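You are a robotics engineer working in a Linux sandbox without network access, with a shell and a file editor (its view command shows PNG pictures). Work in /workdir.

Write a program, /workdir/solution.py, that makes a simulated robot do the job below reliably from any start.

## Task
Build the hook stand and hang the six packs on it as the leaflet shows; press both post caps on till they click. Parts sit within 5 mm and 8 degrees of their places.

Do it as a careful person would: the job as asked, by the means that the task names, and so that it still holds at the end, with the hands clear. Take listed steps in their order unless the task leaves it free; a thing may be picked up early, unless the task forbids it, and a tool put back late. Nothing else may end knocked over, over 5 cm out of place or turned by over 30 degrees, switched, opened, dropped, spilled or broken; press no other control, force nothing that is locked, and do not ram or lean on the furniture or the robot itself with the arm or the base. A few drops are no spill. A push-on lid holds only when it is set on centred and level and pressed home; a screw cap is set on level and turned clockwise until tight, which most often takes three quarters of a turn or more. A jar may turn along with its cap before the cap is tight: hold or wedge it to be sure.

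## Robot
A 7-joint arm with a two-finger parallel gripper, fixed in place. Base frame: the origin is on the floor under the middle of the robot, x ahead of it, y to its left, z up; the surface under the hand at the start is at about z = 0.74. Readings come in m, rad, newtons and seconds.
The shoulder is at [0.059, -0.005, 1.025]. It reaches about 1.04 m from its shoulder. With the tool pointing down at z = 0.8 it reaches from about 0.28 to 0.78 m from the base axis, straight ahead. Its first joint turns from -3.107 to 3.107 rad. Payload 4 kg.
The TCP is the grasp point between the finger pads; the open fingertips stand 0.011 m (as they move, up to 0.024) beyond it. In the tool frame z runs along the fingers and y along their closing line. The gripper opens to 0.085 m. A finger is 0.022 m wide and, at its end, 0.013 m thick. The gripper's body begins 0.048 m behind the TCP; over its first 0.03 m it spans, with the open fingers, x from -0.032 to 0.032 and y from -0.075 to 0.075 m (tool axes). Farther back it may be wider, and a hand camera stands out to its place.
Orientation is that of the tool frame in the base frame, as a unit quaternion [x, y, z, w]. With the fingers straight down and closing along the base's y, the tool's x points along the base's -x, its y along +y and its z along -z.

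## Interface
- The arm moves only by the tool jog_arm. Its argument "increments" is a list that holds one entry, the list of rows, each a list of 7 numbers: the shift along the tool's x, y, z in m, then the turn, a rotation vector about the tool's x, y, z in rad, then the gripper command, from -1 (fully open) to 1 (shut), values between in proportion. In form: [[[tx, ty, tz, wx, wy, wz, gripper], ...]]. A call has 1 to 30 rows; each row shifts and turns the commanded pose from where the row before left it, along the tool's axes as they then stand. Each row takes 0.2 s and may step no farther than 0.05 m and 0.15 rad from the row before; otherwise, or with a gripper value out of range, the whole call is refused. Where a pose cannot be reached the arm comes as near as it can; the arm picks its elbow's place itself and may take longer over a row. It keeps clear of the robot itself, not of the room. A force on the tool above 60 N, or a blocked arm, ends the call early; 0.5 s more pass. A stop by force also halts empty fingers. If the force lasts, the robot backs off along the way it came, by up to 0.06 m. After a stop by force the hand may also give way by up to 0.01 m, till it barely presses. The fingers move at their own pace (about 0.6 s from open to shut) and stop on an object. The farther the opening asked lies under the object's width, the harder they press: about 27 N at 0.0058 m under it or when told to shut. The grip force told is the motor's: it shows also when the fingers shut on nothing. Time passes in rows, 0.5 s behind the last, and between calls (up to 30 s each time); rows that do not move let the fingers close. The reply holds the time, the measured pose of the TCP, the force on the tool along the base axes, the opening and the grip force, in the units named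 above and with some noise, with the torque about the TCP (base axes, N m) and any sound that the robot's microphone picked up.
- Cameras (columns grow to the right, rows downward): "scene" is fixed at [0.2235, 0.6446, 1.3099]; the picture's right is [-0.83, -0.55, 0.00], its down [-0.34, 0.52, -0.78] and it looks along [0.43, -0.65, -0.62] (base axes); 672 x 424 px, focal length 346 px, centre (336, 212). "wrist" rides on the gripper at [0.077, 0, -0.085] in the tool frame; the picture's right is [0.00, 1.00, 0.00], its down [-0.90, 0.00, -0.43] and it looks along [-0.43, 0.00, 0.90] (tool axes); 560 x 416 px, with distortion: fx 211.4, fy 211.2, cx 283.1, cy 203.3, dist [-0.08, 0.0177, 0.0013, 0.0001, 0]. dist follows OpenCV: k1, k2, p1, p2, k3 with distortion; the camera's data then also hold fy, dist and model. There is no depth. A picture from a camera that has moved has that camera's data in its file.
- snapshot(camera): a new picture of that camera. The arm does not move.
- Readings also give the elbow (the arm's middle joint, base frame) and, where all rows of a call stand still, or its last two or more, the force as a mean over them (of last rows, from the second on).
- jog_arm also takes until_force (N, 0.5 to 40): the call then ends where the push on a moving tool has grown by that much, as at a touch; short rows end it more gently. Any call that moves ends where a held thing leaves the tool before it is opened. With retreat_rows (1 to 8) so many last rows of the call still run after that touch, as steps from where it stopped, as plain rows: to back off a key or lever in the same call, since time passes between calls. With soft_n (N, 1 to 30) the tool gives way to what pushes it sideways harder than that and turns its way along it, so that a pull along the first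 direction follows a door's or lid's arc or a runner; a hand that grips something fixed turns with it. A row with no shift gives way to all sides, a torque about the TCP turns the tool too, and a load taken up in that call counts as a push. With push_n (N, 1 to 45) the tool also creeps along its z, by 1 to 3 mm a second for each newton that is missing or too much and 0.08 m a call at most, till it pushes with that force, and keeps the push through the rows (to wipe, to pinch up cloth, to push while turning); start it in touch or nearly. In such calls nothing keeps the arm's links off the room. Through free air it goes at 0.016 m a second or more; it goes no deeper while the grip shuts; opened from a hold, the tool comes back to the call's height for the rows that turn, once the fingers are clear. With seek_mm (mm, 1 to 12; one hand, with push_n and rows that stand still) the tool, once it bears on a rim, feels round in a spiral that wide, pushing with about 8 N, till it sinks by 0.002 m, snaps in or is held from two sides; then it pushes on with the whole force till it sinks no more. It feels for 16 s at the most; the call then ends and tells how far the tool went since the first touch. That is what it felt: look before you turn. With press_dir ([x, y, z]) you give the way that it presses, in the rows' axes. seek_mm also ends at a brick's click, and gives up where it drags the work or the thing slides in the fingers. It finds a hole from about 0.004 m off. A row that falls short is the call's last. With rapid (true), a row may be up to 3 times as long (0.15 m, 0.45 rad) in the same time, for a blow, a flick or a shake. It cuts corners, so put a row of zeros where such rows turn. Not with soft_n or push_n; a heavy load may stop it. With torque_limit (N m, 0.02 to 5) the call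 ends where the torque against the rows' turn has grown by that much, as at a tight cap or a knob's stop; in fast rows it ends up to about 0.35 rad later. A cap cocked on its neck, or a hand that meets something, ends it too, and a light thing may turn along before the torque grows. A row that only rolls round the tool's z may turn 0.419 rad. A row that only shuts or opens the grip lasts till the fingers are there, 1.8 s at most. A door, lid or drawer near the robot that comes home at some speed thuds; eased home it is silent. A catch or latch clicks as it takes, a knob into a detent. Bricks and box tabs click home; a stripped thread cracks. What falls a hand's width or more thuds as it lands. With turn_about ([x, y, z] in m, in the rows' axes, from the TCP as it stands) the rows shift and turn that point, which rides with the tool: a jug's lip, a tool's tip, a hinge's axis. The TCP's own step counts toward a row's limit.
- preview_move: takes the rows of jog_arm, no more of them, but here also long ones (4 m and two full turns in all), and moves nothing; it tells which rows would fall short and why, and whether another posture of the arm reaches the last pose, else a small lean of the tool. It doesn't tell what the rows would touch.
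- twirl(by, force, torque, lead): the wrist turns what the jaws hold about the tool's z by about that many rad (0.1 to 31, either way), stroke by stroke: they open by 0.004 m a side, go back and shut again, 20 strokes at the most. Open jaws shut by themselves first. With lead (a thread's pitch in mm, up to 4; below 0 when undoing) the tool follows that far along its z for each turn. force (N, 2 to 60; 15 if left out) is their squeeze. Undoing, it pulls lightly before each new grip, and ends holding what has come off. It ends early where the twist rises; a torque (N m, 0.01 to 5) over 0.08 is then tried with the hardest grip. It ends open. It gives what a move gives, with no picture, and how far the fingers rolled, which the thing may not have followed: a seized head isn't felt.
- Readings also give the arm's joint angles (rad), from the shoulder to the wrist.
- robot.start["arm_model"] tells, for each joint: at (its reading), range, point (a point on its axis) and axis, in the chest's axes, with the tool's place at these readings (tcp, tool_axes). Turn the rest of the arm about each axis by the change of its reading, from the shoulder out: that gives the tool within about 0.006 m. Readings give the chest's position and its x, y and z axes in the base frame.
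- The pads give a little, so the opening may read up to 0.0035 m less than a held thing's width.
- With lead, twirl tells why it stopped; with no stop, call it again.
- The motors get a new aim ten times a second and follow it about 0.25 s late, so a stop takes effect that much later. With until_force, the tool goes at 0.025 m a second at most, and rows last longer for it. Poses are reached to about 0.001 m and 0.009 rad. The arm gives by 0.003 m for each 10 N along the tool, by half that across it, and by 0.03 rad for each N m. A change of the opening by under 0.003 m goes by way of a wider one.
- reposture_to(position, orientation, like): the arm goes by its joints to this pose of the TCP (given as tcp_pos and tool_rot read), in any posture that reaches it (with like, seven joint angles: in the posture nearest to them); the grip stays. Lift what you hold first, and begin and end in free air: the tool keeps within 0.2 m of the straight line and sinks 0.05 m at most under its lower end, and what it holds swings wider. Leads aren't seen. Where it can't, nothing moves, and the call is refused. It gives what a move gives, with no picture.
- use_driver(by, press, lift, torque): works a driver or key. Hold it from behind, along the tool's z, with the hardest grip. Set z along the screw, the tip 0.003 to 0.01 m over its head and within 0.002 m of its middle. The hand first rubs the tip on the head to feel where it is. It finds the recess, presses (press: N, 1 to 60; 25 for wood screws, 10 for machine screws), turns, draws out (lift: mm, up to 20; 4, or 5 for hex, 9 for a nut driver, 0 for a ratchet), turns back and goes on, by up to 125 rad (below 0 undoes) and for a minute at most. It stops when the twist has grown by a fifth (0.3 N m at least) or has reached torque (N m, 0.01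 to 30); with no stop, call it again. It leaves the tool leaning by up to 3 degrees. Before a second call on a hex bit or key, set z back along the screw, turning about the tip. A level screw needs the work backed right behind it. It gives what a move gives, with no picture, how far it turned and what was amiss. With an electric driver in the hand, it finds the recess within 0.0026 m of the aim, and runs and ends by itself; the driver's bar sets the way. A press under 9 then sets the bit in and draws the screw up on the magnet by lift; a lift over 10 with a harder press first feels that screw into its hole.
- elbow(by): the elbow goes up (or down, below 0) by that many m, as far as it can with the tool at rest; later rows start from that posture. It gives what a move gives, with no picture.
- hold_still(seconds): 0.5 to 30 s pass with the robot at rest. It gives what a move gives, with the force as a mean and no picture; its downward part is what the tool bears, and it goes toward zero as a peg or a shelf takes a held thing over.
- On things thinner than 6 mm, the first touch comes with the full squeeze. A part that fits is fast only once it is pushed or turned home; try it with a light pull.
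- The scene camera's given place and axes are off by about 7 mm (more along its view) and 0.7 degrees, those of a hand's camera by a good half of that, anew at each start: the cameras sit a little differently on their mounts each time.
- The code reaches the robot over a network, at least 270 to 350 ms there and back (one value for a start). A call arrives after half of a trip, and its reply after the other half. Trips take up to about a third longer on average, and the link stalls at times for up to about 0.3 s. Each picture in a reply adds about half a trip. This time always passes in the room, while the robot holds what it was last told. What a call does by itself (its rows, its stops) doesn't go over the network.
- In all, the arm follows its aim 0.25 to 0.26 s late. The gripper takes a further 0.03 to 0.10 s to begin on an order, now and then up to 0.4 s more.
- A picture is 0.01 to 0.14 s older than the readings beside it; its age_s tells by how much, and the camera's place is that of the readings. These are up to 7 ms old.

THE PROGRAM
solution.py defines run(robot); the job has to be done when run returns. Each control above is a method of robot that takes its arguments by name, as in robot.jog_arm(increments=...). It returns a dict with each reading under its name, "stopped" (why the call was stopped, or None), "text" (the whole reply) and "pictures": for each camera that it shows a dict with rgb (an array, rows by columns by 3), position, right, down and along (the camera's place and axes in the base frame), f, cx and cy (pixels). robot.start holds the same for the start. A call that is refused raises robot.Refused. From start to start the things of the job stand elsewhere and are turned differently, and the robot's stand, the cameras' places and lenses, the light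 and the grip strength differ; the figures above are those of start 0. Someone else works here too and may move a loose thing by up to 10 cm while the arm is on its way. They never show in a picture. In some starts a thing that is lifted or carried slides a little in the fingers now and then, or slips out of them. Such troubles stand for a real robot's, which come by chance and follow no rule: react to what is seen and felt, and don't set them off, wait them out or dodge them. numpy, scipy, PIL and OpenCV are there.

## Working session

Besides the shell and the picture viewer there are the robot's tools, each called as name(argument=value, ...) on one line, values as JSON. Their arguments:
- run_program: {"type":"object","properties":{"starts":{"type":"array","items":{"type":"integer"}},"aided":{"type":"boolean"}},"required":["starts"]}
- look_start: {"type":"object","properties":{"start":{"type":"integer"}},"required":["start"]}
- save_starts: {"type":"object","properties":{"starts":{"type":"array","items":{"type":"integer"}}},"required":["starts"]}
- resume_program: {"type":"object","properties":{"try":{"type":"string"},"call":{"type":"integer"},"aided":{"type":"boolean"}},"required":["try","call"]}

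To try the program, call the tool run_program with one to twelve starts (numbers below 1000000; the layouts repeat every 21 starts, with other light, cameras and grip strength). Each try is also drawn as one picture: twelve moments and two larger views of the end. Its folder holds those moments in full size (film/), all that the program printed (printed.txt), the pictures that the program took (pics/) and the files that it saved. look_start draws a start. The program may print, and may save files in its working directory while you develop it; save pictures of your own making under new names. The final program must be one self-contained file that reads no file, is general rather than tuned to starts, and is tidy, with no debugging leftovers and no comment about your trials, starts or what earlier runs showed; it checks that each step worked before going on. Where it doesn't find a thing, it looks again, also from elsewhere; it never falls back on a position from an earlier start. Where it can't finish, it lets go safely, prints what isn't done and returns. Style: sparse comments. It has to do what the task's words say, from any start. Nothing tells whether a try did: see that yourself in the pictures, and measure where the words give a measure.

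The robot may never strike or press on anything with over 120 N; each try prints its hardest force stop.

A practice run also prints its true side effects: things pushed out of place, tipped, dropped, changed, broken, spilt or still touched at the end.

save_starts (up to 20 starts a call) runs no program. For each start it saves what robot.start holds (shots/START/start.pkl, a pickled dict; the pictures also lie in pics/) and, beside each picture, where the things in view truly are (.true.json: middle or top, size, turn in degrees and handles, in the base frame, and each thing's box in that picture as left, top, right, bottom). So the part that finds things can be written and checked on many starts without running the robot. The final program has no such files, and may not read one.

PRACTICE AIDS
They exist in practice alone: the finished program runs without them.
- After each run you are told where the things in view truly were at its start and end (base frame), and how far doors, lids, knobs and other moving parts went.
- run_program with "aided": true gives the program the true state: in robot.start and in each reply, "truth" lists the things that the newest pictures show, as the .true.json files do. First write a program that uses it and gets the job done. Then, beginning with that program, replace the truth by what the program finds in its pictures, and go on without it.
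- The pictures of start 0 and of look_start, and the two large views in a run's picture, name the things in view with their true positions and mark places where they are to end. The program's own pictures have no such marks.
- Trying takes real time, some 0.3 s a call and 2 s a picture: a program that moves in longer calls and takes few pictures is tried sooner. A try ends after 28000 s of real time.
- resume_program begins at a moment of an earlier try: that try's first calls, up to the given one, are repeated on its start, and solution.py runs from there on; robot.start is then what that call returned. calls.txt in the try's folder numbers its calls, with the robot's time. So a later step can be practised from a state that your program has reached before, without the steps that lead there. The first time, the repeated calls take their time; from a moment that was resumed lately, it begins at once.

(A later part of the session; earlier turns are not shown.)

```bash
cd /workdir; cat src/d_kin.py src/e_world.py src/f_arm.py
```

```text
# ---------------------------------------------------------------- kinematics

def euler(R, way):
    """Turns about z, y and z that make up R; way is the sign of the middle one."""
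    return np.c_[heading(R[:, :, 2] * np.reshape(way, (-1, 1))), way * np.arccos(np.clip(R[:, 2, 2], -1, 1)),
                 np.arctan2(R[:, 2, 1] * way, -R[:, 2, 0] * way)]


class Kinematics:
    def __init__(self, start):
        m = start['arm_model']
        chest = pose(start['chest position'], np.array(start['chest axes']).T)
        self.lo, self.hi = np.array(m['range']).T
        self.lo, self.hi = self.lo + 0.06, self.hi - 0.06
        tool = chest @ pose(m['tcp'], Rotation.from_matrix(np.array(m['tool_axes']).T).as_matrix())
        self._set(apply(chest, m['point']), unit(np.array(m['axis']) @ chest[:3, :3].T), tool)
        tool, points, axes = self.forward(-np.array([m['at']]))
        self._set(points[0], axes[0], tool[0])
        height = self.points[:, 2]
        self.upper, self.fore, self.hand = height[3] - height[1], height[5] - height[3], tool[0, 2, 3] - height[5]
        self.shoulder = np.r_[self.points[0, :2], height[1]]

    def _set(self, points, axes, tool):
        self.points, self.axes, self.tool = points, axes, tool
        self.skew = np.array([np.cross(np.eye(3), a) for a in axes])

    def forward(self, q):
        R, t = np.tile(np.eye(3), (len(q), 1, 1)), np.zeros((len(q), 3))
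        points, axes = [], []
        for K, p, a, angle in zip(self.skew, self.points, self.axes, q.T[:, :, None, None]):
            points.append(R @ p + t)
            axes.append(R @ a)
            R = R @ (np.eye(3) + np.sin(angle) * K + (1 - np.cos(angle)) * (K @ K))
            t = points[-1] - R @ p
        return pose(t, R) @ self.tool, np.stack(points, 1), np.stack(axes, 1)

    def guesses(self, T):
        """Angles of an arm without offsets, for several swings of the elbow and both ways of the wrist."""
        w = T[:, :3, 3] - self.hand * T[:, :3, 2] - self.shoulder
        far = np.linalg.norm(w, axis=1)
        bend = np.arccos(np.clip((far ** 2 - self.upper ** 2 - self.fore ** 2) / (2 * self.upper * self.fore), -0.9, 0.99))
        lift = np.arccos(w[:, 2] / far) - np.arctan2(self.fore * np.sin(bend), self.upper + self.fore * np.cos(bend))
        found = []
        for swing in (0, 0.25, -0.25, 0.5, -0.5, 0.9, -0.9):
            upper = turn(unit(w) * swing) @ (rot(Z, heading(w)) @ rot(Y, lift))[:, :3, :3]
            wrist = np.swapaxes(upper @ rot(Y, bend)[:, :3, :3], 1, 2) @ T[:, :3, :3] @ self.tool[:3, :3].T
            shoulder = euler(upper, np.where(np.cos(heading(upper[:, :, 2]) - heading(w)) < -0.5, -1, 1))
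            found += [np.c_[shoulder, bend, euler(wrist, way)] for way in (1, -1)]
        return np.stack(found, 1) * np.sign(self.axes[:, 1] + self.axes[:, 2]), far < self.upper + self.fore

    def postures(self, T, near, tries=3):
        """The best few sets of angles for each pose, with their costs; inf where a pose is not reached."""
        q, within = self.guesses(T)
        beyond = np.maximum(np.maximum(self.lo - q, q - self.hi), 0).sum(-1)
        q = np.clip(q, self.lo, self.hi)
        order = np.argsort(self.cost(q, near) + 20 * beyond, axis=1)[:, :tries]
        q = np.take_along_axis(q, order[:, :, None], 1)
        use = within[:, None] & (np.take_along_axis(beyond, order, 1) < 0.2)
        cost = np.full(use.shape, np.inf)
        if use.any():
            q[use], reached = self.solve(T[np.nonzero(use)[0]], q[use], 5, relax=False)
            cost[use] = np.where(reached, self.cost(q[use], near), np.inf)
        return q, cost

    def cost(self, q, near):
        return self.strain(q) + 0.15 * np.abs(q - near).max(-1)

    def solve(self, T, q, rounds=16, relax=True):
        """Angles near q for the poses T, and whether each pose is reached."""
        mid, half = (self.hi + self.lo) / 2, (self.hi - self.lo) / 2
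        for k in range(rounds + 1):
            now, points, axes = self.forward(q)
            spin = Rotation.from_matrix(T[:, :3, :3] @ np.swapaxes(now[:, :3, :3], 1, 2)).as_rotvec()
            error = np.c_[T[:, :3, 3] - now[:, :3, 3], 0.3 * spin]
            if k == rounds:
                return q, np.linalg.norm(error, axis=1) < 1 * MM
            J = np.concatenate([np.cross(axes, now[:, None, :3, 3] - points), 0.3 * axes], 2)
            u = (q - mid) / half
            free = J * (1.02 - np.abs(u) ** 8)[:, :, None]
            back = free @ np.linalg.inv(np.swapaxes(J, 1, 2) @ free + 1e-4 * np.eye(6))
            ease = (-0.25 * u ** 9 - 0.05 * q * (np.arange(7) == 2)) * (relax and k < rounds - 5)
            step = ease + (back @ (error - (ease[:, None] @ J)[:, 0])[:, :, None])[:, :, 0]
            q = np.clip(q + step / np.maximum(1, np.abs(step).max(1, keepdims=True) / 0.35), self.lo, self.hi)

    def strain(self, q):
        """A cost that grows near the joints' ends, the stretched elbow and the straight wrist."""
        room = np.minimum(q - self.lo, self.hi - q)
        return (np.exp(-room / 0.15).sum(-1) + 1.5 * np.exp(-(q[..., 5] / 0.3) ** 2) + 0.3 * np.abs(q[..., 2])
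                + 0.6 * (q[..., 5] < 0))


# ---------------------------------------------------------------- keeping clear

class Cloud:
    """Points over a moving body, in small bunches so that far ones are ruled out at once."""

    def __init__(self, points, size=32):
        bunches = [points]
        while len(bunches[0]) > size:
            order = [b[np.argsort(b[:, np.ptp(b, axis=0).argmax()])] for b in bunches]
            bunches = [half for b in order for half in np.array_split(b, 2)]
        self.points = np.array([b[np.arange(len(bunches[0])) % len(b)] for b in bunches])
        self.centres = self.points.mean(1)
        self.radii = np.linalg.norm(self.points - self.centres[:, None], axis=2).max(1)


CLOUDS = {}


def hand_cloud(opening):
    key = int(round(opening))
    if key not in CLOUDS:
        solids = hand_shape(key).solids
        pads = Shape([solids[0], solids[5]], step=3.5, patch=4.5)
        rest = Shape(solids[1:3] + solids[6:8] + solids[10:], step=0, patch=7)
        CLOUDS[key] = Cloud(np.r_[pads.edge, pads.skin, rest.skin, rest.corners])
    return CLOUDS[key]


def shape_cloud(shape):
    if shape not in CLOUDS:
        dense = Shape(shape.solids, step=0, patch=5)
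        CLOUDS[shape] = Cloud(np.r_[dense.skin, dense.corners])
    return CLOUDS[shape]


def gap(cloud, poses, things, enough=20 * MM):
    """How far the cloud stays from the things (shape, pose) at each of its poses, up to enough."""
    least = np.full(len(poses), enough)
    centres = apply(poses, cloud.centres)
    for shape, T in things:
        near = np.linalg.norm(centres - apply(T, shape.centre), axis=2) - cloud.radii - shape.radius < enough
        i, k = np.nonzero(near)
        if len(i):
            back = inv(T)
            close = shape.depth(apply(back, centres[i, k])).min(1) - cloud.radii[k] < least[i]
            i, k = i[close], k[close]
            for s in range(0, len(i), 400):
                local = apply(back @ poses[i[s:s + 400]], cloud.points[k[s:s + 400]])
                np.minimum.at(least, i[s:s + 400], shape.depth(local.reshape(-1, 3)).reshape(len(local), -1).min(1))
    return least


def arm_gap(joints, things):
    """How far the arm's links stay from the things; joints holds points on its axes."""
    s = np.linspace(0, 1, 7)[:, None]
    points = np.concatenate([joints[:, None, a] * (1 - s) + joints[:, None, b] * s for a, b in ((2, 3), (3, 5), (5, 6))], 1)
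    least = np.full(len(points), np.inf)
    for shape, T in things:
        if (np.linalg.norm(points - apply(T, shape.centre), axis=2) < shape.radius + 0.08).any():
            depth = shape.depth(apply(inv(T), points.reshape(-1, 3))).reshape(len(points), -1)
            least = np.minimum(least, depth.min(1) - 0.05)
    return least


# ---------------------------------------------------------------- the arm

class Trouble(Exception):
    """A step did not go as planned."""


class NoWay(Trouble):
    """The arm cannot get there from where it is."""


MAST = [(bulk(upright(-55, 165, (740, 1700), 78)), np.eye(4))]
COLUMN = MAST + [(bulk(upright(60, 0, (740, 1080), 55), box((-130, 140), 130, (680, 745))), np.eye(4))]
GIVE = 0.3 * MM
CLUTTER = [(bulk(box(3000, 3000, (-500, 112))), pose(Z * TABLE))]
WAYS = np.array([Z] + [turn(Z * k * 2 * np.pi / n) @ turn(Y * slant) @ Z
                       for slant, n in ((0.26, 4), (0.52, 8), (0.8, 8)) for k in range(n)])


class Arm:
    def __init__(self, robot, obstacles):
        self.robot, self.obstacles = robot, obstacles
        self.kin = Kinematics(robot.start)
        self.lens = Lens(MOUNT)
        self.command, self.load, self.clicked, self.bias = -1.0, None, False, np.zeros(3)
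        self.note(robot.start)

    def note(self, reply, aim=None):
        """Takes in a reply. aim is the commanded pose, where that is known."""
        self.reply, self.stopped = reply, reply['stopped']
        self.T = pose(reply['tcp_pos'] + self.bias, Rotation.from_quat(reply['tool_rot']).as_matrix())
        self.q = np.array(reply['joint angles'])
        self.opening = reply['opening'] / MM
        self.force = np.array(reply['contact_force'])
        self.aim = shifted(self.T, -self.force * GIVE) if aim is None or self.stopped else aim
        self.clicked = self.clicked or 'snap' in str(reply.get('heard'))
        if self.load and self.opening < 1:
            self.load = None
            raise Trouble('the part left the fingers')
        return reply

    def jog(self, rows, **options):
        aim = None if 'push_n' in options else functools.reduce(np.matmul, untwist(np.array(rows)), self.aim)
        self.note(self.robot.jog_arm(increments=[[[*map(float, row), self.command] for row in rows]], **options), aim)

    def follow(self, poses, **options):
        """Runs through the poses, one a row; says whether it got to the end."""
        rows = [twist(inv(a) @ b) for a, b in zip([self.aim, *poses], poses)]
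        for k in range(0, len(rows), 30):
            self.jog(rows[k:k + 30], **options)
            if self.stopped:
                return False
        return True

    def line(self, *goals, step=0.025, **options):
        poses = [self.aim]
        for goal in goals:
            far, angle = apart(poses[-1], goal)
            poses += list(between(poses[-1], goal, int(max(far / step, angle / 0.1)) + 1))
        return self.follow(poses[1:], **options)

    def settle(self, goal, points=((0, 0, 0),), within=0.7 * MM):
        """Trims the pose till the given points of the tool are where the goal puts them."""
        for _ in range(2):
            if np.linalg.norm(apply(self.T, points) - apply(goal, points), axis=1).max() < within:
                break
            self.jog([0.7 * twist(inv(self.T) @ goal), np.zeros(6)])

    def ease(self):
        """Gives way to what pushes on the tool."""
        if np.linalg.norm(self.force) > 3:
            self.line(self.T)

    def fingers(self, opening):
        self.command = float(np.clip(1 - opening / 42.5, -1, 1))
        self.jog(np.zeros((1, 6)))

    def pause(self):
        self.note(self.robot.hold_still(seconds=0.5), self.aim)

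    def look(self):
        self.pause()
        pic = Picture(self.robot.snapshot(camera='wrist')['pictures']['wrist'], self.lens, self.opening)
        error = pic.tool[:3, 3] - self.T[:3, 3]
        self.bias, self.T, self.aim = self.bias + error, shifted(self.T, error), shifted(self.aim, error)
        return pic

    def body_gap(self, T, things, enough, opening=None):
        least = gap(hand_cloud(self.opening if opening is None else opening), T, things, enough)
        if self.load:
            least = np.minimum(least, gap(shape_cloud(self.load[0]), T @ self.load[1], things, enough))
        return least

    def room(self, q, enough=20 * MM):
        """The least gap between the room and the arm, the hand and its load, for each set of angles."""
        things = self.obstacles()
        T, joints, _ = self.kin.forward(q)
        return np.minimum(arm_gap(joints, things + MAST), self.body_gap(T, things + COLUMN, enough))

    def sweep(self, a, b):
        return a + np.linspace(0, 1, int(np.abs(b - a) @ [45, 45, 25, 35, 15, 20, 8]) + 3)[:, None] * (b - a)

    def free(self, a, b, margin):
        """Whether the straight join keeps its distance from all that is known and, but for its ends, stays high."""
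        q = self.sweep(a, b)
        T = self.kin.forward(q)[0]
        ends = [(k, np.linalg.norm(T[:, :3, 3] - T[k, :3, 3], axis=1), np.linalg.norm(T[:, :2, 3] - T[k, :2, 3], axis=1))
                for k in (0, -1)]
        over = self.body_gap(T, CLUTTER, 1 * MM)
        if (over < np.minimum.reduce([0 * over] + [over[k] - 10 * MM + 1.0 * aside for k, _, aside in ends])).any():
            return False
        least = self.room(q, margin)
        need = np.minimum.reduce([np.full(len(q), margin)] + [least[k] - 1 * MM + 0.25 * far for k, far, _ in ends])
        return bool((least >= need - 1e-9).all())

    def route(self, goal):
        """A chain of postures to goal whose straight joins are free, or None."""
        nodes = [self.q, goal]
        for q in (self.q, goal):
            T = self.kin.forward(q[None])[0][0]
            inward = -unit(T[:3, 3] * [1, 1, 0]) * max(np.hypot(*T[:2, 3]) - 0.42, 0)
            lifts = np.array([shifted(T, Z * up + inward * share) for up, share in
                              ((0.05, 0), (0.12, 0), (0.08, 0.3), (0.16, 0.5), (0.22, 0.9))]
                             + [T @ at(z=-50), shifted(T @ at(z=-70), Z * 0.07)])
            near, reached = self.kin.solve(lifts, np.tile(q, (len(lifts), 1)), 10, relax=False)
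            nodes += list(near[reached & (np.abs(near - q).max(1) < 1.3)])
            nodes.append(np.array([heading(T[:3, 3]), 0.1, 0, 1.55, 0, 1.15, q[6]]))
        fit_for_use = self.room(np.array(nodes)) > 5 * MM
        nodes = np.array([q for k, q in enumerate(nodes) if k < 2 or fit_for_use[k]])
        length = np.abs(nodes[:, None] - nodes) @ [1, 1, 0.5, 1, 0.3, 0.4, 0.1] + 0.7
        for margin in (25 * MM, 10 * MM, 4 * MM):
            cost, checked = length.copy(), set()
            while True:
                far, before = csgraph.dijkstra(cost, indices=1, return_predecessors=True)
                if not np.isfinite(far[0]):
                    break
                chain = [0]
                while chain[-1] != 1:
                    chain.append(before[chain[-1]])
                for a, b in zip(chain, chain[1:]):
                    if (a, b) not in checked and not self.free(nodes[a], nodes[b], margin):
                        cost[a, b] = cost[b, a] = np.inf
                        break
                    checked.add((a, b))
                else:
                    return nodes[chain[1:]]
        return None

    def swing(self, goal, depth=0):
        """Goes by the joints, in as many stretches as the controller needs to take it straight."""
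        T = self.kin.forward(self.sweep(self.q, goal))[0]
        p, middle = T[:, :3, 3], (self.q + goal) / 2
        chord = unit(p[-1] - p[0])
        off = np.linalg.norm(p - p[0] - np.outer(np.clip((p - p[0]) @ chord, 0, np.linalg.norm(p[-1] - p[0])), chord), axis=1)
        if depth > 2 or off.max() < 0.15 and p[:, 2].min() > p[[0, -1], 2].min() - 0.035:
            try:
                self.note(self.robot.reposture_to(position=(p[-1] - self.bias).tolist(), like=goal.tolist(),
                                                  orientation=Rotation.from_matrix(T[-1, :3, :3]).as_quat().tolist()), T[-1])
            except self.robot.Refused:
                if depth > 1:
                    raise NoWay('the arm found no way') from None
            else:
                if self.stopped:
                    raise Trouble('the arm was stopped on its way')
                return
        self.swing(middle, depth + 1)
        self.swing(goal, depth + 1)

    def travel(self, goal):
        chain = self.route(goal)
        if chain is None:
            raise NoWay('no free way for the arm')
        for q in chain:
            self.swing(q)

    def approach(self, T, q):
        """Travels to the pose T, in a posture like q."""
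        near, reached = self.kin.solve(T[None], q[None], 10, relax=False)
        if not reached[0]:
            raise Trouble('a pose is out of reach')
        self.travel(near[0])

    def choose(self, poses, costs, margin=15 * MM):
        """The cheapest of the poses that is reached with room to spare, and its angles."""
        q, cost = self.kin.postures(poses, self.q)
        cost = cost + np.asarray(costs)[:, None]
        order = [k for k in np.argsort(cost, axis=None) if np.isfinite(cost.flat[k])]
        for s in range(0, len(order), 12):
            some = q.reshape(-1, 7)[order[s:s + 12]]
            good = np.nonzero(self.room(some, margin) >= margin)[0]
            if len(good):
                return order[s + good[0]] // q.shape[1], some[good[0]]
        return None, None

    def view(self, target, distance, wish=Z, slant=0.0, roll=None, besides=(), hiders=(), length=0 * X):
        """Takes a picture of target from about that far and from the way wished, unlike the pictures besides.

        Gives None where the camera cannot get there.
        """
        if not self.load and self.opening < 80 and self.body_gap(self.T[None], self.obstacles(), 10 * MM, 85)[0] > 8 * MM:
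            self.fingers(85)
        inward = heading(-target)
        poses, costs = [], []
        for way in WAYS @ turn(Z * inward).T:
            cost = 2.5 * abs(np.arccos(min(way @ unit(wish), 1)) - slant) + 4 * abs(way[:2] @ length[:2])
            cost += sum(4 * np.exp(-(np.linalg.norm(way - unit(pic.T[:3, 3] - target)) / 0.5) ** 2) for pic in besides)
            around = target + 0.012 * np.array([X, -X, Y, -Y, Z])
            cost += sum(3 * shape.blocks(apply(inv(T), target + way * distance), apply(inv(T), around)).mean() for shape, T in hiders)
            for spin, scale in itertools.product(np.arange(-3, 5) * np.pi / 4, (1, 1.25, 1.6)):
                yaw = (inward if roll is None else roll) + spin
                poses.append(pose(target + way * distance * scale, axes_from(-way, np.array([-np.sin(yaw), np.cos(yaw), 0]))))
                costs.append(cost + (0.2 if roll is None else 1.0) * abs(spin) + 3 * (scale - 1))
        poses = np.array(poses) @ rot(X, -0.1) @ inv(MOUNT)
        costs = np.array(costs) + 60 * np.maximum(-self.body_gap(poses, CLUTTER, 1 * MM), 0)
        for _ in range(4):
            k, q = self.choose(poses, costs, 22 * MM)
            if k is None:
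                break
            try:
                self.travel(q)
                return self.look()
            except NoWay:
                costs[np.linalg.norm(poses[:, :3, 3] - poses[k, :3, 3], axis=1) < 0.06] += 10
        note('no view', target)  #dbg
        return None
```

```bash
cd /workdir; cat src/g_grips.py src/h_job.py
```

```text
# ---------------------------------------------------------------- grips

class Grips:
    """The ways to hold a shape, as tool poses in its frame.

    A family gives the points to hold, the closing line, the width there, the turns in degrees about that line,
    how far the fingertips go past the point, and a cost.
    """

    def __init__(self, shape, *families):
        rows = []
        for points, closing, width, angles, depths, cost in families:
            down = Y if closing[2] else -Z
            for (k, point), angle, (j, depth), side in itertools.product(enumerate(points), angles, enumerate(depths), (1, -1)):
                z, y = turn(closing * angle * DEG) @ down, closing * side
                T = pose((point + z * (depth - finger_tip(width))) * MM, np.c_[np.cross(y, z), y, z])
                way_in = np.array([T @ at(z=-back) for back in (0, 15, 35)])
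                if gap(hand_cloud(width + 8), way_in, [(shape, np.eye(4))]).min() > 2 * MM and (
                        gap(hand_cloud(width + 1), T[None], [(shape, np.eye(4))])[0] > 0.2 * MM):
                    rows.append((T, width, cost + 0.25 * (k + j) + 0.6 * abs(angle) * DEG))
        self.T, self.width, self.cost = map(np.array, zip(*rows))


def both_ways(*angles):
    return sorted({s * a for a in angles for s in (1, -1)})


PACK_GRIPS = Grips(PACK, ([(0, 0, 56), (0, 0, 44), (0, 0, 33)], X, 50, (0, 10, 20, 25, 30, 35, 40, 50, 60, 75, 90, 110, 130, 150, 180), (14, 8, 3), 0),
                   ([(0, 0, 52), (0, 0, 38)], Y, 20, (0, 20, 40, 60, 90, 120), (14,), 0.8))
GRIPS = {
    'post': Grips(POST, ([(0, 0, 138), (0, 0, 115)], X, 16, (0, 15, 30, 45, 60, 75, 90), (12, 6), 0)),
    'bar': Grips(BAR, ([(0, 0, 14), (40, 0, 14)], Y, 6, both_ways(0, 15, 30, 45), (9, 4), 0),
                 ([(0, 0, 12)], Z, 24, (0, 20, 160, 180), (7,), 3)),
    'cap': Grips(CAP, ([(0, 0, 11)], X, 22, (0, 15, 30, 45, 55, 90, 125, 135), (7, 4, 1), 0)),
    'hook': Grips(HOOK, ([(0, 0, 22), (0, 0, 25)], Y, 12.8, both_ways(0, 15, 30, 45, 60, 75, 90), (7, 3), 0),
                  ([(0, 0, 30)], X, 19, both_ways(0, 15, 30, 45), (10, 2, -2), 1.2)),
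    'sign': Grips(SIGN, ([(0, 0, 80), (30, 0, 80)], Y, 4, both_ways(0, 15, 30, 45), (12,), 0),
                  ([(21.5, 0, 72)], Z, 50, (0, 180), (5,), 3)),
    'blue': PACK_GRIPS, 'orange': PACK_GRIPS, 'green': PACK_GRIPS}
BACK = 60


def hold_costs(arm, paths, grips, widths, things):
    """For each path of a part and each grip, the cost of holding it along the path and the angles at its end.

    The open hand must also get away backwards from the end. The cost is inf where this cannot be done.
    """
    tools = (paths[:, None] @ grips[None, :, None]).reshape(-1, paths.shape[1], 4, 4)
    width, end = np.tile(widths, len(paths)), tools[:, -1]
    least = np.where((end[:, 2, 2] < 0.05) & (np.linalg.norm(end[:, :3, 3] - arm.kin.hand * end[:, :3, 2] - arm.kin.shoulder, axis=1)
                                               < arm.kin.upper + arm.kin.fore), 12 * MM, -1)
    checks = [(end, 8, 0), (end, 0, 0), (end @ at(z=-20), 8, 0), (end @ at(z=-40), 10, 2 * MM), (end @ at(z=-BACK), 12, 5 * MM)]
    for poses, wider, spare in checks + [(tools[:, k], 0, 0) for k in range(paths.shape[1] - 1)]:
        for w in np.unique(width[least > 1.5 * MM]):
            some = np.nonzero((least > 1.5 * MM) & (width == w))[0]
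            least[some] = np.minimum(least[some], gap(hand_cloud(w + wider), poses[some], things + COLUMN, 12 * MM + spare) - spare)
    cost, angles = np.full(len(end), np.inf), np.zeros((len(end), 7))
    some = np.nonzero(least > 1.5 * MM)[0]
    if len(some):
        q, strain = arm.kin.postures(end[some], arm.q, 2)
        i, k = np.nonzero(np.isfinite(strain))
        if len(i):
            for poses in (end @ at(z=-BACK), tools[:, 0]):
                near, reached = arm.kin.solve(poses[some[i]], q[i, k], 5, relax=False)
                strain[i, k] += np.where(reached & (np.abs(near - q[i, k]).max(1) < 0.8), 0.5 * arm.kin.strain(near), np.inf)
            strain[i, k] += np.where(arm_gap(arm.kin.forward(q[i, k])[1], things + MAST) > 5 * MM, 0, np.inf)
        lean = np.arccos(np.clip(-end[some, 2, 2], -1, 1))
        cost[some] = 0.6 * strain.min(1) + 0.8 * lean ** 2 + 2 * np.exp(-(least[some] - 1.5 * MM) / (2 * MM))
        angles[some] = q[np.arange(len(some)), strain.argmin(1)]
    return cost.reshape(len(paths), -1), angles.reshape(len(paths), -1, 7)


# ---------------------------------------------------------------- what is where

COUNTS = {'sign': 1, 'blue': 2, 'green': 2, 'orange': 2, 'cap': 2, 'bar': 1, 'hook': 3}
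SURE = 0.3


class Part:
    """A part of the kit. A lost one is sought round the point last; its old pose is still kept clear of."""

    def __init__(self, kind, T=None, mark=1.0, last=None):
        self.kind, self.T, self.mark, self.last = kind, T, mark, last
        self.slot, self.pics, self.failed = None, [], []

    @property
    def lost(self):
        return self.last is not None

    @property
    def centre(self):
        return self.last if self.lost else apply(self.T, self.kind.body.centre)


def levelled(kind, T):
    """T without the lean that a part standing on a flat face cannot have."""
    if kind.name == 'hook' or T[2, 2] < np.cos((12 if kind.name in ('cap', 'sign') else 4) * DEG):
        return T
    middle = pose(kind.body.centre)
    return pose((T @ middle)[:3, 3], axes_from(Z, T[:3, 0])) @ inv(middle)


class Scene:
    """What is where, and the looking that it takes to know."""

    def __init__(self, robot):
        self.arm = Arm(robot, self.obstacles)
        self.fixed, self.parts, self.held = [(bulk(box(3000, 3000, (-100, 300))), pose(Z * TABLE))], [], None
        self.stand = self.tray = self.board = self.leaflet = self.bench = None

    def things(self, *but):
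        return [(part.kind.body, part.T) for part in self.parts if part.T is not None and part not in (self.held, *but)]

    def obstacles(self, *but):
        return self.fixed + ([] if self.stand is None else [(BASE, self.stand)]) + self.things(*but)

    def loose(self, *but):
        return [part for part in self.parts if not part.slot and part not in (self.held, *but)]

    def judge(self, kind, pics, *but):
        """A judge that is not misled by known things which hide the kind or look like it."""
        others = self.things(*but, *[part for part in self.parts if part.lost])
        others += {'hook': [(RACK, self.tray), (LEAFLET, self.leaflet)], 'post': [(RACK, self.tray), (LEAFLET, self.leaflet)],
                   'bar': [(BASE, self.stand), (LEAFLET, self.leaflet)], 'sign': [(STRIP, self.stand)]}.get(kind.name, [])
        if self.arm.load:
            others += [(self.arm.load[0], pic.tool @ self.arm.load[1]) for pic in pics]
        return Judge(kind, pics, others, [(TRAY_FACE, self.tray), (BOARD_FACE, self.board), (BASE, self.stand)])

    def views(self, *wishes):
        pics = [self.arm.view(target, distance, **options) for target, distance, options in wishes]
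        return [pic for pic in pics if pic]

    def close_ups(self, point, count, distance, slant, besides=(), **options):
        pics = []
        for _ in range(count):
            pics += self.views((point, distance, dict(slant=slant, besides=[*besides, *pics], **options)))
        return pics

    def portraits(self, part, count=2, slant=0.5, besides=()):
        """Close-ups of a part, from across its length and past what stands about."""
        kind = part.kind
        return self.close_ups(apply(part.T, kind.body.centre), count, 0.13 + 0.7 * kind.body.radius, slant, besides,
                              hiders=self.obstacles(part), length=part.T[:3, :3] @ kind.length)

    def search(self, kind, pics, area, tries):
        """Parts of the kind that are not known yet, as (pose, mark); none that would be inside a fixture."""
        return [(T, mark) for T, mark in self.judge(kind, pics).search(area, tries) if self.bench.holds(T[:3, 3])
                and gap(shape_cloud(kind.body), T[None], self.fixed[2:])[0] > -12 * MM]

    def find_base(self, pics):
        area = Area(np.eye(4), (-0.1, 0.85), (-0.75, 0.8), 5 * MM)
        for bearing, radius in ((12, 0.45), (55, 0.45), (-35, 0.45), (30, 0.6), (-10, 0.6), (75, 0.4)):
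            pics += self.views((apply(rot(Z, bearing * DEG), [radius, 0, TABLE]), 0.5, {}))
            balance(self.arm.lens, pics, area.points(2), 0.6)
            for T, mark in Judge(KINDS['base'], pics, []).search(area, 7)[:1]:
                note('base', mark)  #dbg
                if mark > 0.35:
                    return T
        raise Trouble('the base is nowhere to be seen')

    def find_fixtures(self, pics):
        """The tray lies left of the base, the board right of it and the leaflet behind."""
        def facing_out(T, out):
            return T if T[:3, 0] @ out > 0 else T @ HALF_TURN[0]

        base, others = self.stand[:3, 3], [(BASE, self.stand)]
        radial = pose(base) @ rot(Z, heading(base))
        found = Judge(KINDS['tray'], pics, others).search(Area(radial, (-0.25, 0.35), (0.15, 0.45), 8 * MM), 2)
        if not found or found[0][1] < SURE:
            return False
        self.tray = facing_out(found[0][0], base)
        found = Judge(KINDS['board'], pics, others).search(Area(self.tray, (-0.15, 0.15), (-0.75, -0.45), 8 * MM), 2)
        if not found or found[0][1] < SURE:
            return False
        self.board = facing_out(found[0][0], self.tray[:3, 0])
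        judge, near = Judge(KINDS['leaflet'], pics, []), facing(pics, apply(self.tray @ at(210, -300), PANEL.centre), 6)
        if not near:
            return False
        grid = np.array([self.tray @ at(x, y) @ rot(Z, a) for x in range(140, 300, 12) for y in range(-440, -170, 12) for a in (-0.1, 0, 0.1)])
        self.leaflet, mark = judge.trim(judge.polish(grid[judge.cover(grid, near).argmax()], near, 0.4), near)
        note('fixtures', found[0][1], mark)  #dbg
        return mark > SURE

    def set_fixtures(self):
        self.bench = Area(self.tray, (-0.27, 0.4), (-0.8, 0.3))
        self.fixed = [(GROUND, pose(Z * TABLE)), (BOARD, self.board), (LEAFLET, self.leaflet)] + [
            (shape, self.tray) for shape in (TRAY, RACK, SHELVES, NEXT_BENCH)]

    def survey(self):
        arm, pics = self.arm, []
        arm.line(lifted(arm.T, max(1100 - arm.T[2, 3] / MM, 1)))
        self.stand = self.find_base(pics)
        base = self.stand[:3, 3]
        for spread, out, far in ((30, 0.1, 0.5), (42, 0.0, 0.52), (20, 0.15, 0.46)):
            pics += self.views(*[(apply(rot(Z, k * spread * DEG), base + unit(base * [1, 1, 0]) * out * (k == 0)), far, {})
                                 for k in (1, 0, -1)])
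            balance(arm.lens, pics, Area(pose(base) @ rot(Z, heading(base)), (-0.12, 0.15), (-0.35, 0.35)).points(3))
            if self.find_fixtures(pics):
                break
        else:
            raise Trouble('the tray, the board and the leaflet are not all to be seen')
        self.set_fixtures()
        self.fixed += CLUTTER + [(bulk(box(180, (-100, 40), (0, 210))), self.board)]
        places = [(-170, -600), (90, -580), (-190, -380), (-190, -150), (-190, 90), (60, 130), (190, 60), (110, -90)]
        pics += self.views(*[(apply(self.tray @ at(*place), 0 * X), 0.33, {}) for place in places])
        out = heading(self.tray[:3, 0])
        pics += self.views(*[(base + self.tray[:3, 1] * aside, far, dict(roll=out + roll, wish=Z + self.tray[:3, :2] @ lean))
                             for aside, far, roll, lean in ((0.05, 0.24, np.pi / 2, (0, 0)), (0, 0.3, np.pi, (0, 0)),
                                                            (0, 0.3, 0.0, (-0.5, 0)), (-0.04, 0.24, -np.pi / 2, (0, 0.3)))])
        balance(arm.lens, pics, Area(self.tray, (-0.2, 0.18), (-0.76, -0.12)).points(3))
        self.stand, self.tray, self.board = calibrate(
            arm.lens, [(KINDS[name].edges, T) for name, T in (('base', self.stand), ('tray', self.tray), ('board', self.board))], pics)
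        self.leaflet = Judge(KINDS['leaflet'], pics, []).trim(self.leaflet, facing(pics, apply(self.leaflet, PANEL.centre), 6))[0]
        self.set_fixtures()
        self.parts = [Part(KINDS['post'], self.board @ T) for T in HOLDERS]
        for name, count in COUNTS.items():
            found = self.search(KINDS[name], pics, self.bench, count + (5 if name == 'hook' else 2))
            parts = [Part(KINDS[name], T, mark) for T, mark in found[:count] if mark > 0.15]
            self.parts += parts + [Part(KINDS[name], last=base) for _ in range(count - len(parts))]
            note(name, *[mark for _, mark in found])  #dbg
        for part in self.parts:
            if part.lost or part.mark < 0.42:
                self.locate(part)
        note('survey', dump=self)  #dbg

    def inspect(self, part):
        """Looks closely at a loose part; says whether it is about where it was."""
        kind, point = part.kind, apply(part.T, part.kind.body.centre)
        pics = self.portraits(part)
        judge = self.judge(kind, pics, part)
        found = [judge.trim(part.T, pics)]
        if kind.name != 'post' or found[0][1] < SURE:
            found.append(judge.near(point))
        T, mark = max(found, key=lambda f: f[1])
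        note('inspect', kind.name, *[f[1] for f in found], part=(part, T))  #dbg
        if mark > SURE:
            part.T, part.mark, part.pics, part.last = levelled(kind, T), mark, pics, None
        return mark > SURE

    def locate(self, part):
        """Makes sure where a loose part is: at its place, else round that, else anywhere on the bench."""
        if not part.lost and self.inspect(part):
            return
        part.last, old, pics = part.centre, part.T, []
        places = [apply(self.tray @ at(x, y), 0 * X) for x in (-170, 20, 200) for y in range(150, -760, -220)]
        for place in [part.last] * 2 + sorted(places, key=lambda p: np.linalg.norm(p - part.last)):
            place = place * [1, 1, 0] + Z * TABLE
            pics = pics[-4:] + self.close_ups(place, 2, 0.3, 0.3, pics[-2:], hiders=self.obstacles(part))
            for T, mark in self.search(part.kind, pics, Area(pose(place), (-0.22, 0.22), (-0.22, 0.22)), 5)[:3]:
                note('candidate', part.kind.name, mark, T[:3, 3])  #dbg
                if mark > 0.2:
                    part.T = T
                    if self.inspect(part):
                        return
                    part.T = old
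        raise Trouble(f'a {part.kind.name} part is nowhere to be seen')

    def check_neighbours(self, part):
        """Looks in a part's close-ups whether the loose parts beside it still lie as they did."""
        for other in self.loose(part):
            if other.lost or np.linalg.norm(other.centre - part.centre) > 0.07 + other.kind.body.radius:
                continue
            T, mark = self.judge(other.kind, part.pics, other).trim(other.T, part.pics)
            note('neighbour', other.kind.name, mark, other.kind.off(T, other.T)[0] * 1000, part=(other, T))  #dbg
            if mark < SURE or other.kind.off(T, other.T)[0] > 3 * MM:
                self.locate(other)

    def check_stand(self, pics):
        """Says whether the stand is where it was; if not, it is found anew, with all that is on it."""
        def shift(T):
            return np.linalg.norm(apply(T, STRIP.corners) - apply(self.stand, STRIP.corners), axis=1).max()

        kind = KINDS['base']
        T, share = self.judge(kind, pics).fit(self.stand, pics)
        note('stand', share, shift(T) * 1000, twist(inv(self.stand) @ T) * 1000)  #dbg
        if share > 0.75 and shift(T) < 1.5 * MM:
            return True
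        pics = self.close_ups(self.stand[:3, 3], 2, 0.42, 0.3)
        judge = self.judge(kind, pics, *[part for part in self.parts if part.slot])
        found = [judge.trim(self.stand, pics)] + judge.search(Area(self.stand, (-0.2, 0.2), (-0.2, 0.2), 5 * MM), 4)
        T, mark = max(found, key=lambda f: f[1])
        if mark < SURE:
            raise Trouble('the stand is nowhere to be seen')
        self.move_stand(T)
        pics += self.close_ups(self.stand[:3, 3], 2, 0.28, 0.3)
        judge = self.judge(kind, pics)
        T, share = max((judge.fit(T @ at(x), pics, 10) for x in (0, -15, 15)), key=lambda f: f[1])
        note('stand anew', mark, share, twist(inv(self.stand) @ T) * 1000)  #dbg
        self.move_stand(T)
        return False

    def move_stand(self, T):
        for part in self.parts:
            if part.slot:
                part.T = T @ inv(self.stand) @ part.T
        self.stand = T
```

```bash
cd /workdir; cat src/i_work.py
```

```text
# ---------------------------------------------------------------- handling parts

STEADY = {'hook': [rot(X, 0.07)] + tilted(Y, 90, -90), 'cap': tilted(X, 0, 90), 'post': tilted(X, 0, 90),
          'bar': tilted(X, 0, 90), 'sign': tilted(X, 0, 90)}
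PACK_RESTS = tilted(X, 0, 90) + tilted(Y, 90)


def varied(grips, cost, count):
    """The cheapest few grips that differ in the way that the hand points."""
    chosen = []
    for g in np.argsort(cost)[:np.isfinite(cost).sum()]:
        if all(np.abs(grips.T[g, :3, :3] - grips.T[k, :3, :3]).max() > 0.2 for k in chosen):
            chosen.append(g)
    return np.array(chosen[:count], int)


def upward(T):
    return np.stack([lifted(T, 45), T], -3)


class Handling(Scene):
    """Picking up, carrying and setting down. A path is a list of poses that lead a part to where it rests."""

    def grip_costs(self, kind, path, things):
        """For each grip its least cost on the path, with the twin pose and the angles that give it."""
        grips = GRIPS[kind.name]
        cost, q = hold_costs(self.arm, path @ np.array(kind.twins)[:, None], grips.T, grips.width, things)
        best, each = cost.argmin(0), np.arange(cost.shape[1])
        return cost[best, each], best, q[best, each]

    def free_spots(self, part, count, shun):
        """Places on the bench with room round them, the handiest first."""
        grid = np.array([(x, y, 0) for x in range(-160, 330, 20) for y in range(-740, 250, 20)]) * MM
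        things = self.obstacles(part)[1:] + [(bulk(box(150, (-110, 75), 50)), self.stand)]
        spots, costs = [], []
        for floor in (0, 8 * MM):
            points = apply(self.tray, grid) + Z * floor
            room = np.min([shape.depth(apply(inv(T), points + Z * 2 * MM)).min(1) for shape, T in things
                           if not floor or shape not in (TRAY, BOARD)], 0)
            if floor:
                room = np.minimum(room, np.minimum(np.minimum(grid[:, 0] + 0.04, 0.125 - grid[:, 0]), 0.115 - np.abs(grid[:, 1])))
            for p, r in zip(points[room > 0.03], room[room > 0.03]):
                if shun is None or np.linalg.norm(p - shun) > 0.17:
                    spots.append(p)
                    costs.append(((np.hypot(*p[:2]) - 0.5) / 0.15) ** 2 - 40 * min(r, 0.085) + np.linalg.norm(p - part.centre))
        chosen = []
        for k in np.argsort(costs):
            if all(np.linalg.norm(spots[k] - p) > 0.07 for p in chosen):
                chosen.append(spots[k])
        return chosen[:count]

    def stopovers(self, part, shun=None):
        """Steady poses in which the part can be set down, the twins of it to be tried, and their paths."""
        kind, poses = part.kind, []
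        twins = np.array(kind.twins[::len(kind.twins) // 8 or 1])
        for spot, rest, yaw in itertools.product(self.free_spots(part, 4, shun), STEADY.get(kind.name, PACK_RESTS), range(0, 360, 30)):
            if yaw < 360 / len(kind.twins) or rest[2, 2] < 0.5:
                T = rot(Z, yaw * DEG) @ rest @ pose(-kind.body.centre)
                poses.append(shifted(T, spot - Z * apply(T, kind.body.corners)[:, 2].min()))
        poses = np.array(poses).reshape(-1, 4, 4)
        clear = gap(shape_cloud(kind.body), lifted(poses, 7), self.obstacles(part), 10 * MM) > 4 * MM
        poses = poses[clear & (apply(inv(self.tray) @ poses, kind.body.corners)[:, :, 0].min(1, initial=1) > -0.195)]
        return poses[:, None] @ twins

    def stop_costs(self, stops, grips, widths, things):
        """The cost of each grip at each twin of each stopover."""
        cost = hold_costs(self.arm, upward(stops.reshape(-1, 4, 4)), grips, widths, things)[0]
        lying = np.arccos(np.clip(stops[..., 2, 2], -1, 1))
        return cost.reshape(*stops.shape[:2], len(grips)) + 0.6 * lying[..., None]

    def pick_costs(self, part, path, *but):
        grips = GRIPS[part.kind.name]
        cost, twin, q = self.grip_costs(part.kind, path, self.obstacles(part, *but))
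        for g in part.failed:
            cost = cost + 2 * (np.abs(grips.T[:, :3, :3] - grips.T[g, :3, :3]).max((1, 2)) < 0.3)
        return cost + grips.cost, twin, q

    def plan(self, part, path, place_cost, shun=None):
        """The cheapest way to take the part along path: its cost, the grip, the twin, the angles and a stopover or None.

        place_cost is what each grip costs where the part is to go.
        """
        grips, things = GRIPS[part.kind.name], self.obstacles(part)
        pick, twin, q = self.pick_costs(part, path)
        g = (pick + place_cost).argmin()
        best = (pick[g] + place_cost[g], g, twin[g], q[g], None)
        if best[0] < 7 or not np.isfinite(pick).any():
            return best
        stops = self.stopovers(part, shun)
        if not len(stops):
            return best
        down, up = varied(grips, pick, 8), varied(grips, place_cost + grips.cost, 8)
        first = self.stop_costs(stops, grips.T[down], grips.width[down], things) + pick[down]
        total = np.full(len(stops), 30.0)
        able = np.isfinite(first).any((1, 2))
        if len(up) and able.any():
            second = self.stop_costs(stops[able], grips.T[up], grips.width[up], things) + (place_cost + grips.cost)[up]
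            total[able] = np.minimum(second.min((1, 2)), 30)
        total += 2 + first.min((1, 2))
        k = total.argmin()
        if total[k] >= best[0]:
            return best
        t, g = divmod(first[k].argmin(), len(down))
        return total[k], down[g], twin[down[g]], q[down[g]], stops[k, t]

    def pick(self, part, path, g, twin, q):
        arm, kind = self.arm, part.kind
        grip, width = kind.twins[twin] @ GRIPS[kind.name].T[g], GRIPS[kind.name].width[g]
        way = np.array([part.T @ grip @ at(z=-back) for back in (0, 15, 30, BACK)])
        wide = next((w for w in (22, 16, 12) if gap(hand_cloud(width + w), way, self.obstacles(part)[1:]).min() > 3 * MM), 8)
        arm.fingers(width + wide)
        arm.approach(way[-1], q)
        pic = arm.look()
        judge = self.judge(kind, part.pics + [pic], part)
        T = judge.trim(part.T, judge.pics)[0]
        here, mark = judge.fit(T, [pic])
        note('pick', kind.name, g, mark, np.array(kind.off(here, T)) * 1000, twist(inv(part.T) @ T) * 1000, part=(part, T))  #dbg
        if mark < 0.3 or kind.off(here, T)[0] > 5 * MM:
            raise Trouble('the part has moved')
        T = levelled(kind, kind.aligned(T, part.T))
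        path, part.T, goal = T @ inv(part.T) @ path, T, T @ grip
        arm.line(goal @ at(z=15 - BACK))
        arm.line(goal, until_force=5, step=0.01)
        blocked = arm.stopped and apart(goal, arm.T)[0] > 3 * MM
        if not arm.stopped:
            arm.settle(goal)
        if not blocked:
            arm.fingers(0)
        note('grip', blocked, width, arm.opening, arm.reply['finger_force'], arm.force, twist(inv(goal) @ arm.T) * 1000)  #dbg
        if blocked or not max(width - 4.5, 1) < arm.opening < width + 2.5:
            part.failed.append(g)
            arm.fingers(width + wide)
            arm.line(goal @ at(z=-BACK))
            raise Trouble('the fingers did not get hold of the part')
        grip = grip @ untwist(twist(inv(goal) @ arm.T) * [1, 0, 1, 0, 1, 0])
        self.held, arm.load = part, (kind.body, inv(grip))
        self.vacate(part)
        if not arm.line(*(shifted(path[-2::-1], arm.T[:3, 3] - (T @ grip)[:3, 3]) @ grip), until_force=15, step=0.01):
            note('stuck', arm.stopped, arm.force)  #dbg
            arm.pause()
            part.failed.append(g)
            arm.line(goal, until_force=5, step=0.01)
            self.release()
            raise Trouble('the part is caught')

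    @staticmethod
    def vacate(part):
        if part.slot:
            part.slot.part = None
        part.slot = None

    def bring(self, path, twins):
        """Carries the held part to the start of the path; gives the twin of it that is to be run."""
        arm = self.arm
        paths, grip = path @ np.array(twins)[:, None], inv(arm.load[1])
        cost, q = hold_costs(arm, paths, grip[None], [round(arm.opening)], self.obstacles())
        k = cost[:, 0].argmin()
        if not np.isfinite(cost[k, 0]):
            raise Trouble('the part cannot be put there as it is held')
        arm.approach(paths[k, 0] @ grip, q[k, 0])
        return twins[k]

    def check_hold(self, pic):
        """Sees whether the part has slid in the fingers."""
        kind, T = self.held.kind, pic.tool @ self.arm.load[1]
        tight = fit(kind.edges, T, [pic], (0.7, 0.2, 0.7, 0.3, 1, 0.3), pic.tool)
        wide = fit(kind.edges, T, [pic], (5, 0.3, 5, 0.5, 8, 0.5), pic.tool, reach=24)
        note('in hand', *[v for f in (tight, wide) for v in (f[1], twist(inv(pic.tool) @ f[0] @ inv(self.arm.load[1])) * 1000)], part=(self.held, tight[0]))  #dbg
        T = max((tight[1] + 0.08, 1, tight[0]), (wide[1], 0, wide[0]))[2]
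        self.arm.load = (kind.body, inv(pic.tool) @ T)

    def release(self):
        arm, part = self.arm, self.held
        arm.ease()
        part.T, part.pics = arm.T @ arm.load[1], []
        arm.load = self.held = None
        arm.fingers(arm.opening + 9)
        arm.line(arm.T @ at(z=-25), until_force=8, step=0.01)
        arm.line(arm.T @ at(z=25 - BACK))

    def set_down(self, T):
        arm = self.arm
        self.bring(upward(T), [np.eye(4)])
        self.check_hold(arm.look())
        tool = T @ inv(arm.load[1])
        if arm.line(lifted(tool, 12), until_force=4):
            arm.line(lifted(tool, -10), until_force=2, step=0.002)
        note('set down', arm.stopped, twist(inv(T) @ arm.T @ arm.load[1]) * 1000)  #dbg
        self.release()

    def set_aside(self):
        """Sets the held part down at the best free place, or failing that where the hand is."""
        arm, part = self.arm, self.held
        part.T = arm.T @ arm.load[1]
        stops = self.stopovers(part)
        if len(stops):
            cost = self.stop_costs(stops, inv(arm.load[1])[None], [round(arm.opening)], self.obstacles())
            if np.isfinite(cost.min()):
                return self.set_down(stops.reshape(-1, 4, 4)[cost.argmin()])
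        for spot in self.free_spots(part, 3, None):
            low = apply(part.T, part.kind.body.corners)[:, 2].min()
            over = shifted(arm.T, (spot - part.centre) * [1, 1, 0] + Z * (spot[2] + 0.06 - low))
            k, q = arm.choose(over[None], [0])
            if k is not None:
                arm.travel(q)
                break
        arm.line(lifted(arm.T, -350), until_force=2, step=0.005)
        self.release()

    def empty_hand(self):
        """After trouble: leaves the hand empty, and knows a fallen part to be lost."""
        arm = self.arm
        for _ in range(3):
            try:
                arm.pause()
                if arm.load:
                    self.set_aside()
                break
            except Trouble as trouble:
                note('TROUBLE in set_aside', trouble)  #dbg
                continue
        if self.held and not arm.load:
            self.held.T, self.held.last, self.held = None, arm.T[:3, 3], None

    def make_room(self, blockers, point):
        """Moves one of the loose parts away from the point, the nearest that can be gripped."""
        for part in sorted(blockers, key=lambda p: np.linalg.norm(p.centre - point)):
            self.locate(part)
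            cost, g, twin, q, stop = self.plan(part, upward(part.T), np.full(len(GRIPS[part.kind.name].T), np.inf), point)
            note('make room', part.kind.name, cost)  #dbg
            if np.isfinite(cost):
                self.pick(part, upward(part.T), g, twin, q)
                return self.set_down(stop)
        raise Trouble('there is no room for the hand')


# ---------------------------------------------------------------- the job

class Slot:
    """A place on the stand: the kind of part, where it ends in the stand's frame, and how far above it sets off."""

    def __init__(self, step, name, x, y, z, rise=0):
        self.step, self.kind, self.goal, self.rise, self.part = step, KINDS[name], at(x, y, z), rise, None


POST_Z, BAR_Z, CAP_Z, CLIP_Z, PACK_Z = 8, 157, 191, 159, 79
COLUMNS = (('blue', -80), ('orange', 0), ('green', 80))
CLIPPED = dict(loose=(1.5, 1, 1, 1, 1, 2), pivot=Z * CLIP_DEPTH * MM)
DROOP = at(z=CLIP_DEPTH) @ rot(X, 0.045) @ at(z=-CLIP_DEPTH)


def leaflet_steps():
    return ([Slot('a post', 'post', x, POST_Y, POST_Z, 52) for x in (-POST_X, POST_X)]
            + [Slot('the notched bar', 'bar', 0, POST_Y, BAR_Z, 56)]
            + [Slot('a post cap', 'cap', x, POST_Y, CAP_Z, 25) for x in (-POST_X, POST_X)]
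            + [Slot('a hook', 'hook', x, POST_Y, CLIP_Z, 40) for _, x in COLUMNS]
            + [Slot(f'the {row} {colour} pack', colour, x, y, PACK_Z)
               for row, y in (('rear', 8), ('front', -26)) for colour, x in COLUMNS]
            + [Slot('the header sign', 'sign', 0, POST_Y, CLIP_Z, 42)])


class Job(Handling):
    def __init__(self, robot):
        super().__init__(robot)
        self.slots = leaflet_steps()

    def hook_of(self, slot):
        return next(s for s in self.slots if s.kind.name == 'hook' and s.goal[0, 3] == slot.goal[0, 3])

    def way_in(self, slot):
        goal = self.stand @ slot.goal
        if slot.rise:
            return np.array([lifted(goal, slot.rise), goal])
        root, bend, tip = apply(self.hook_of(slot).part.T, ROD * MM)
        R = axes_from(Z, np.cross(root - bend, Z))
        rest = root + (bend - root) * ((goal[:3, 3] - root) @ self.stand[:3, 1]) / ((bend - root) @ self.stand[:3, 1])
        holes = [tip - R[:, 1] * 35 * MM, tip - R[:, 1] * 3 * MM, bend + Z * MM, rest, rest - Z * (HOLE_RADIUS - ROD_RADIUS - 1) * MM]
        return np.array([pose(hole, R) @ at(z=-HOLE_Z) for hole in holes])

    def way_out(self, part):
        """The path by which a part came to where it is; one that sits badly on the stand goes back as it went on."""
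        if not part.slot:
            return upward(part.T)
        path = np.array([part.kind.aligned(T, part.T) for T in self.way_in(part.slot)])
        if part.slot.rise:
            return np.array([lifted(part.T, part.slot.rise), part.T])
        return np.array([*path[:3], lifted(part.T, 4), part.T])

    def beside(self, path, part):
        """The loose parts near a path."""
        points = apply(path, part.kind.body.centre)
        return [other for other in self.loose(part) if not other.lost and other.kind.name != 'post'
                and np.linalg.norm(points - other.centre, axis=1).min() < 0.1 + other.kind.body.radius]

    def fetch(self, slot):
        """Gets a part for the slot into the hand, held so that it can go in."""
        def effort(part):
            if part.lost:
                return 60
            pick = self.pick_costs(part, upward(part.T))[0]
            return min((pick + place_cost).min(), pick.min() + 8, 50)

        kind, way_in, part = slot.kind, self.way_in(slot), slot.part
        for _ in range(8):
            place_cost = self.grip_costs(kind, way_in, self.obstacles(slot.part))[0]
            if part is None:
                choice = [part for part in self.loose() if part.kind is kind]
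                part = min(choice, key=effort) if len(choice) > 1 else choice[0]
            if not part.slot:
                self.locate(part)
                self.check_neighbours(part)
            place_cost = self.grip_costs(kind, way_in, self.obstacles(part))[0]
            near = self.beside(way_in, part)
            blockers = [other for other in near if gap(shape_cloud(kind.body), way_in, [(other.kind.body, other.T)]).min() < 8 * MM]
            if blockers or near and place_cost.min() > 6:
                self.make_room(blockers or near, way_in[-1, :3, 3])
                continue
            if not np.isfinite(place_cost).any():
                raise Trouble('the hand cannot get to its place')
            path = self.way_out(part)
            cost, g, twin, q, stop = self.plan(part, path, place_cost)
            note('plan', kind.name, cost, g, stop is not None, np.isfinite(place_cost).sum(), place_cost.min())  #dbg
            if not np.isfinite(cost):
                self.make_room(self.beside(path, part), part.centre)
                continue
            self.pick(part, path, g, twin, q)
            if stop is None:
                return
            self.set_down(stop)
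        raise Trouble('the part cannot be brought to hand')

    def push_in(self, slot, tools):
        """Pushes the held part down into its slot; says whether it got to the bottom."""
        def short():
            return arm.T[2, 3] - tools[-1, 2, 3]

        arm, cap = self.arm, slot.kind.name == 'cap'
        arm.clicked = False
        arm.line(lifted(tools[-1], -6), until_force=22 if cap else 10, step=0.004)
        note('in', bool(arm.stopped), twist(inv(tools[-1]) @ arm.T) * 1000, short() * 1000, arm.force, arm.clicked)  #dbg
        if short() > 3 * MM and not arm.clicked:
            arm.jog(np.zeros((3, 6)), push_n=14, seek_mm=5, press_dir=(-arm.T[2, :3]).tolist())
            note('seek', arm.stopped, short() * 1000, arm.force, arm.clicked, arm.reply['text'][-200:])  #dbg
        return arm.clicked and cap or short() < (6 if cap else 3.5) * MM

    def thread(self, tools):
        """Runs the held pack along its hook; says whether it got to its place."""
        arm = self.arm
        before = between(tools[0], tools[1], 4)[2]
        if arm.line(before, until_force=3):
            arm.settle(before, [0 * X, apply(arm.load[1], Z * HOLE_Z * MM)])
        arm.line(*tools[1:], until_force=3, step=0.005)
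        note('thread', arm.stopped, (arm.T[:3, 3] - tools[-1, :3, 3]) @ self.stand[:3, :3] * 1000, arm.force)  #dbg
        return np.linalg.norm(arm.T[:2, 3] - tools[-1, :2, 3]) < 2.5 * MM

    def seat(self, slot):
        arm, kind, sure = self.arm, slot.kind, False
        for _ in range(4):
            twin = self.bring(self.way_in(slot), kind.twins)
            pic = arm.look()
            self.check_hold(pic)
            if not sure and not self.check_stand([pic]):
                sure = True
                continue
            tools = self.way_in(slot) @ twin @ inv(arm.load[1])
            arm.line(tools[0], until_force=5)
            if slot.rise:
                arm.settle(tools[0], [0 * X, arm.load[1][:3, 3]])
            if self.push_in(slot, tools) if slot.rise else self.thread(tools):
                slot.part, self.held.slot = self.held, slot
                return self.release()
            arm.pause()
            behind = [T for T in tools[-2::-1] if slot.rise or (T[:3, 3] - arm.T[:3, 3]) @ self.stand[:3, 1] < 0]
            arm.line(*behind, until_force=15, step=0.01)
            sure = False
        raise Trouble('the part does not go in')

    def press(self, slot):
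        """Presses a cap home with the shut fingertips."""
        arm, grip = self.arm, at(z=20 + finger_tip(0)) @ rot(X, np.pi)
        paths = upward(self.stand @ slot.goal) @ np.array(ROUND)[:, None]
        cost, q = hold_costs(arm, paths, grip[None], [0], self.obstacles(slot.part))
        k = cost[:, 0].argmin()
        if not np.isfinite(cost[k, 0]):
            raise Trouble('the cap is out of reach')
        arm.fingers(0)
        arm.approach(paths[k, 0] @ grip, q[k, 0])
        arm.line(lifted(paths[k, 1], -14) @ grip, until_force=35, step=0.004)
        note('press', arm.stopped, (arm.T[2, 3] - (paths[k, 1] @ grip)[2, 3]) * 1000, arm.force, arm.clicked)  #dbg
        arm.line(paths[k, 0] @ grip)

    def verify(self, slot, pics):
        """Sees whether a part sits in its slot; one that is not there at all is lost."""
        kind, part = slot.kind, slot.part
        goal = self.way_in(slot)[-1] @ (DROOP if kind.name == 'hook' else np.eye(4))
        for again in (False, True):
            if again:
                pics = pics + self.portraits(part, 2, 0.8, pics)
            judge = self.judge(kind, pics, part)
            T, mark = judge.trim(goal, pics, **(CLIPPED if kind.name == 'hook' else {}))
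            far, angle = kind.off(T, goal)
            note('placed', kind.name, mark, far * 1000, angle / DEG, twist(inv(goal) @ T) * 1000, part=(part, T))  #dbg
            if mark > 0.2 and far < 3.5 * MM and angle < 6 * DEG:
                part.T = T if kind.name == 'hook' else goal
                return True
        part.T, part.pics = T, pics
        if mark < 0.2:
            self.vacate(part)
            part.T, part.last = None, part.centre
        return False

    def fill(self, slot):
        for attempt in range(6):
            try:
                note('---', slot.step)  #dbg
                self.fetch(slot)
                self.seat(slot)
                if slot.kind.name == 'cap' and not self.arm.clicked:
                    self.press(slot)
                if self.verify(slot, self.portraits(slot.part, 2, 0.7)):
                    return
            except Trouble as trouble:
                note('TROUBLE', trouble, self.arm.stopped)  #dbg
                self.empty_hand()
                if attempt == 3: break  #dbg
        if slot.kind.body is PACK and not slot.part: return note('GIVEN UP', slot.step)  #dbg
        raise Trouble(f'{slot.step} would not go to its place')

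    def build(self):
        for slot in self.slots:
            self.fill(slot)

    def withdraw(self):
        self.empty_hand()
        self.arm.view(self.stand[:3, 3], 0.45)


def run(robot):
    job = Job(robot)
    try:
        job.survey()
        job.build()
    except Trouble as trouble:
        print('Not done:', trouble)
    job.withdraw()
```

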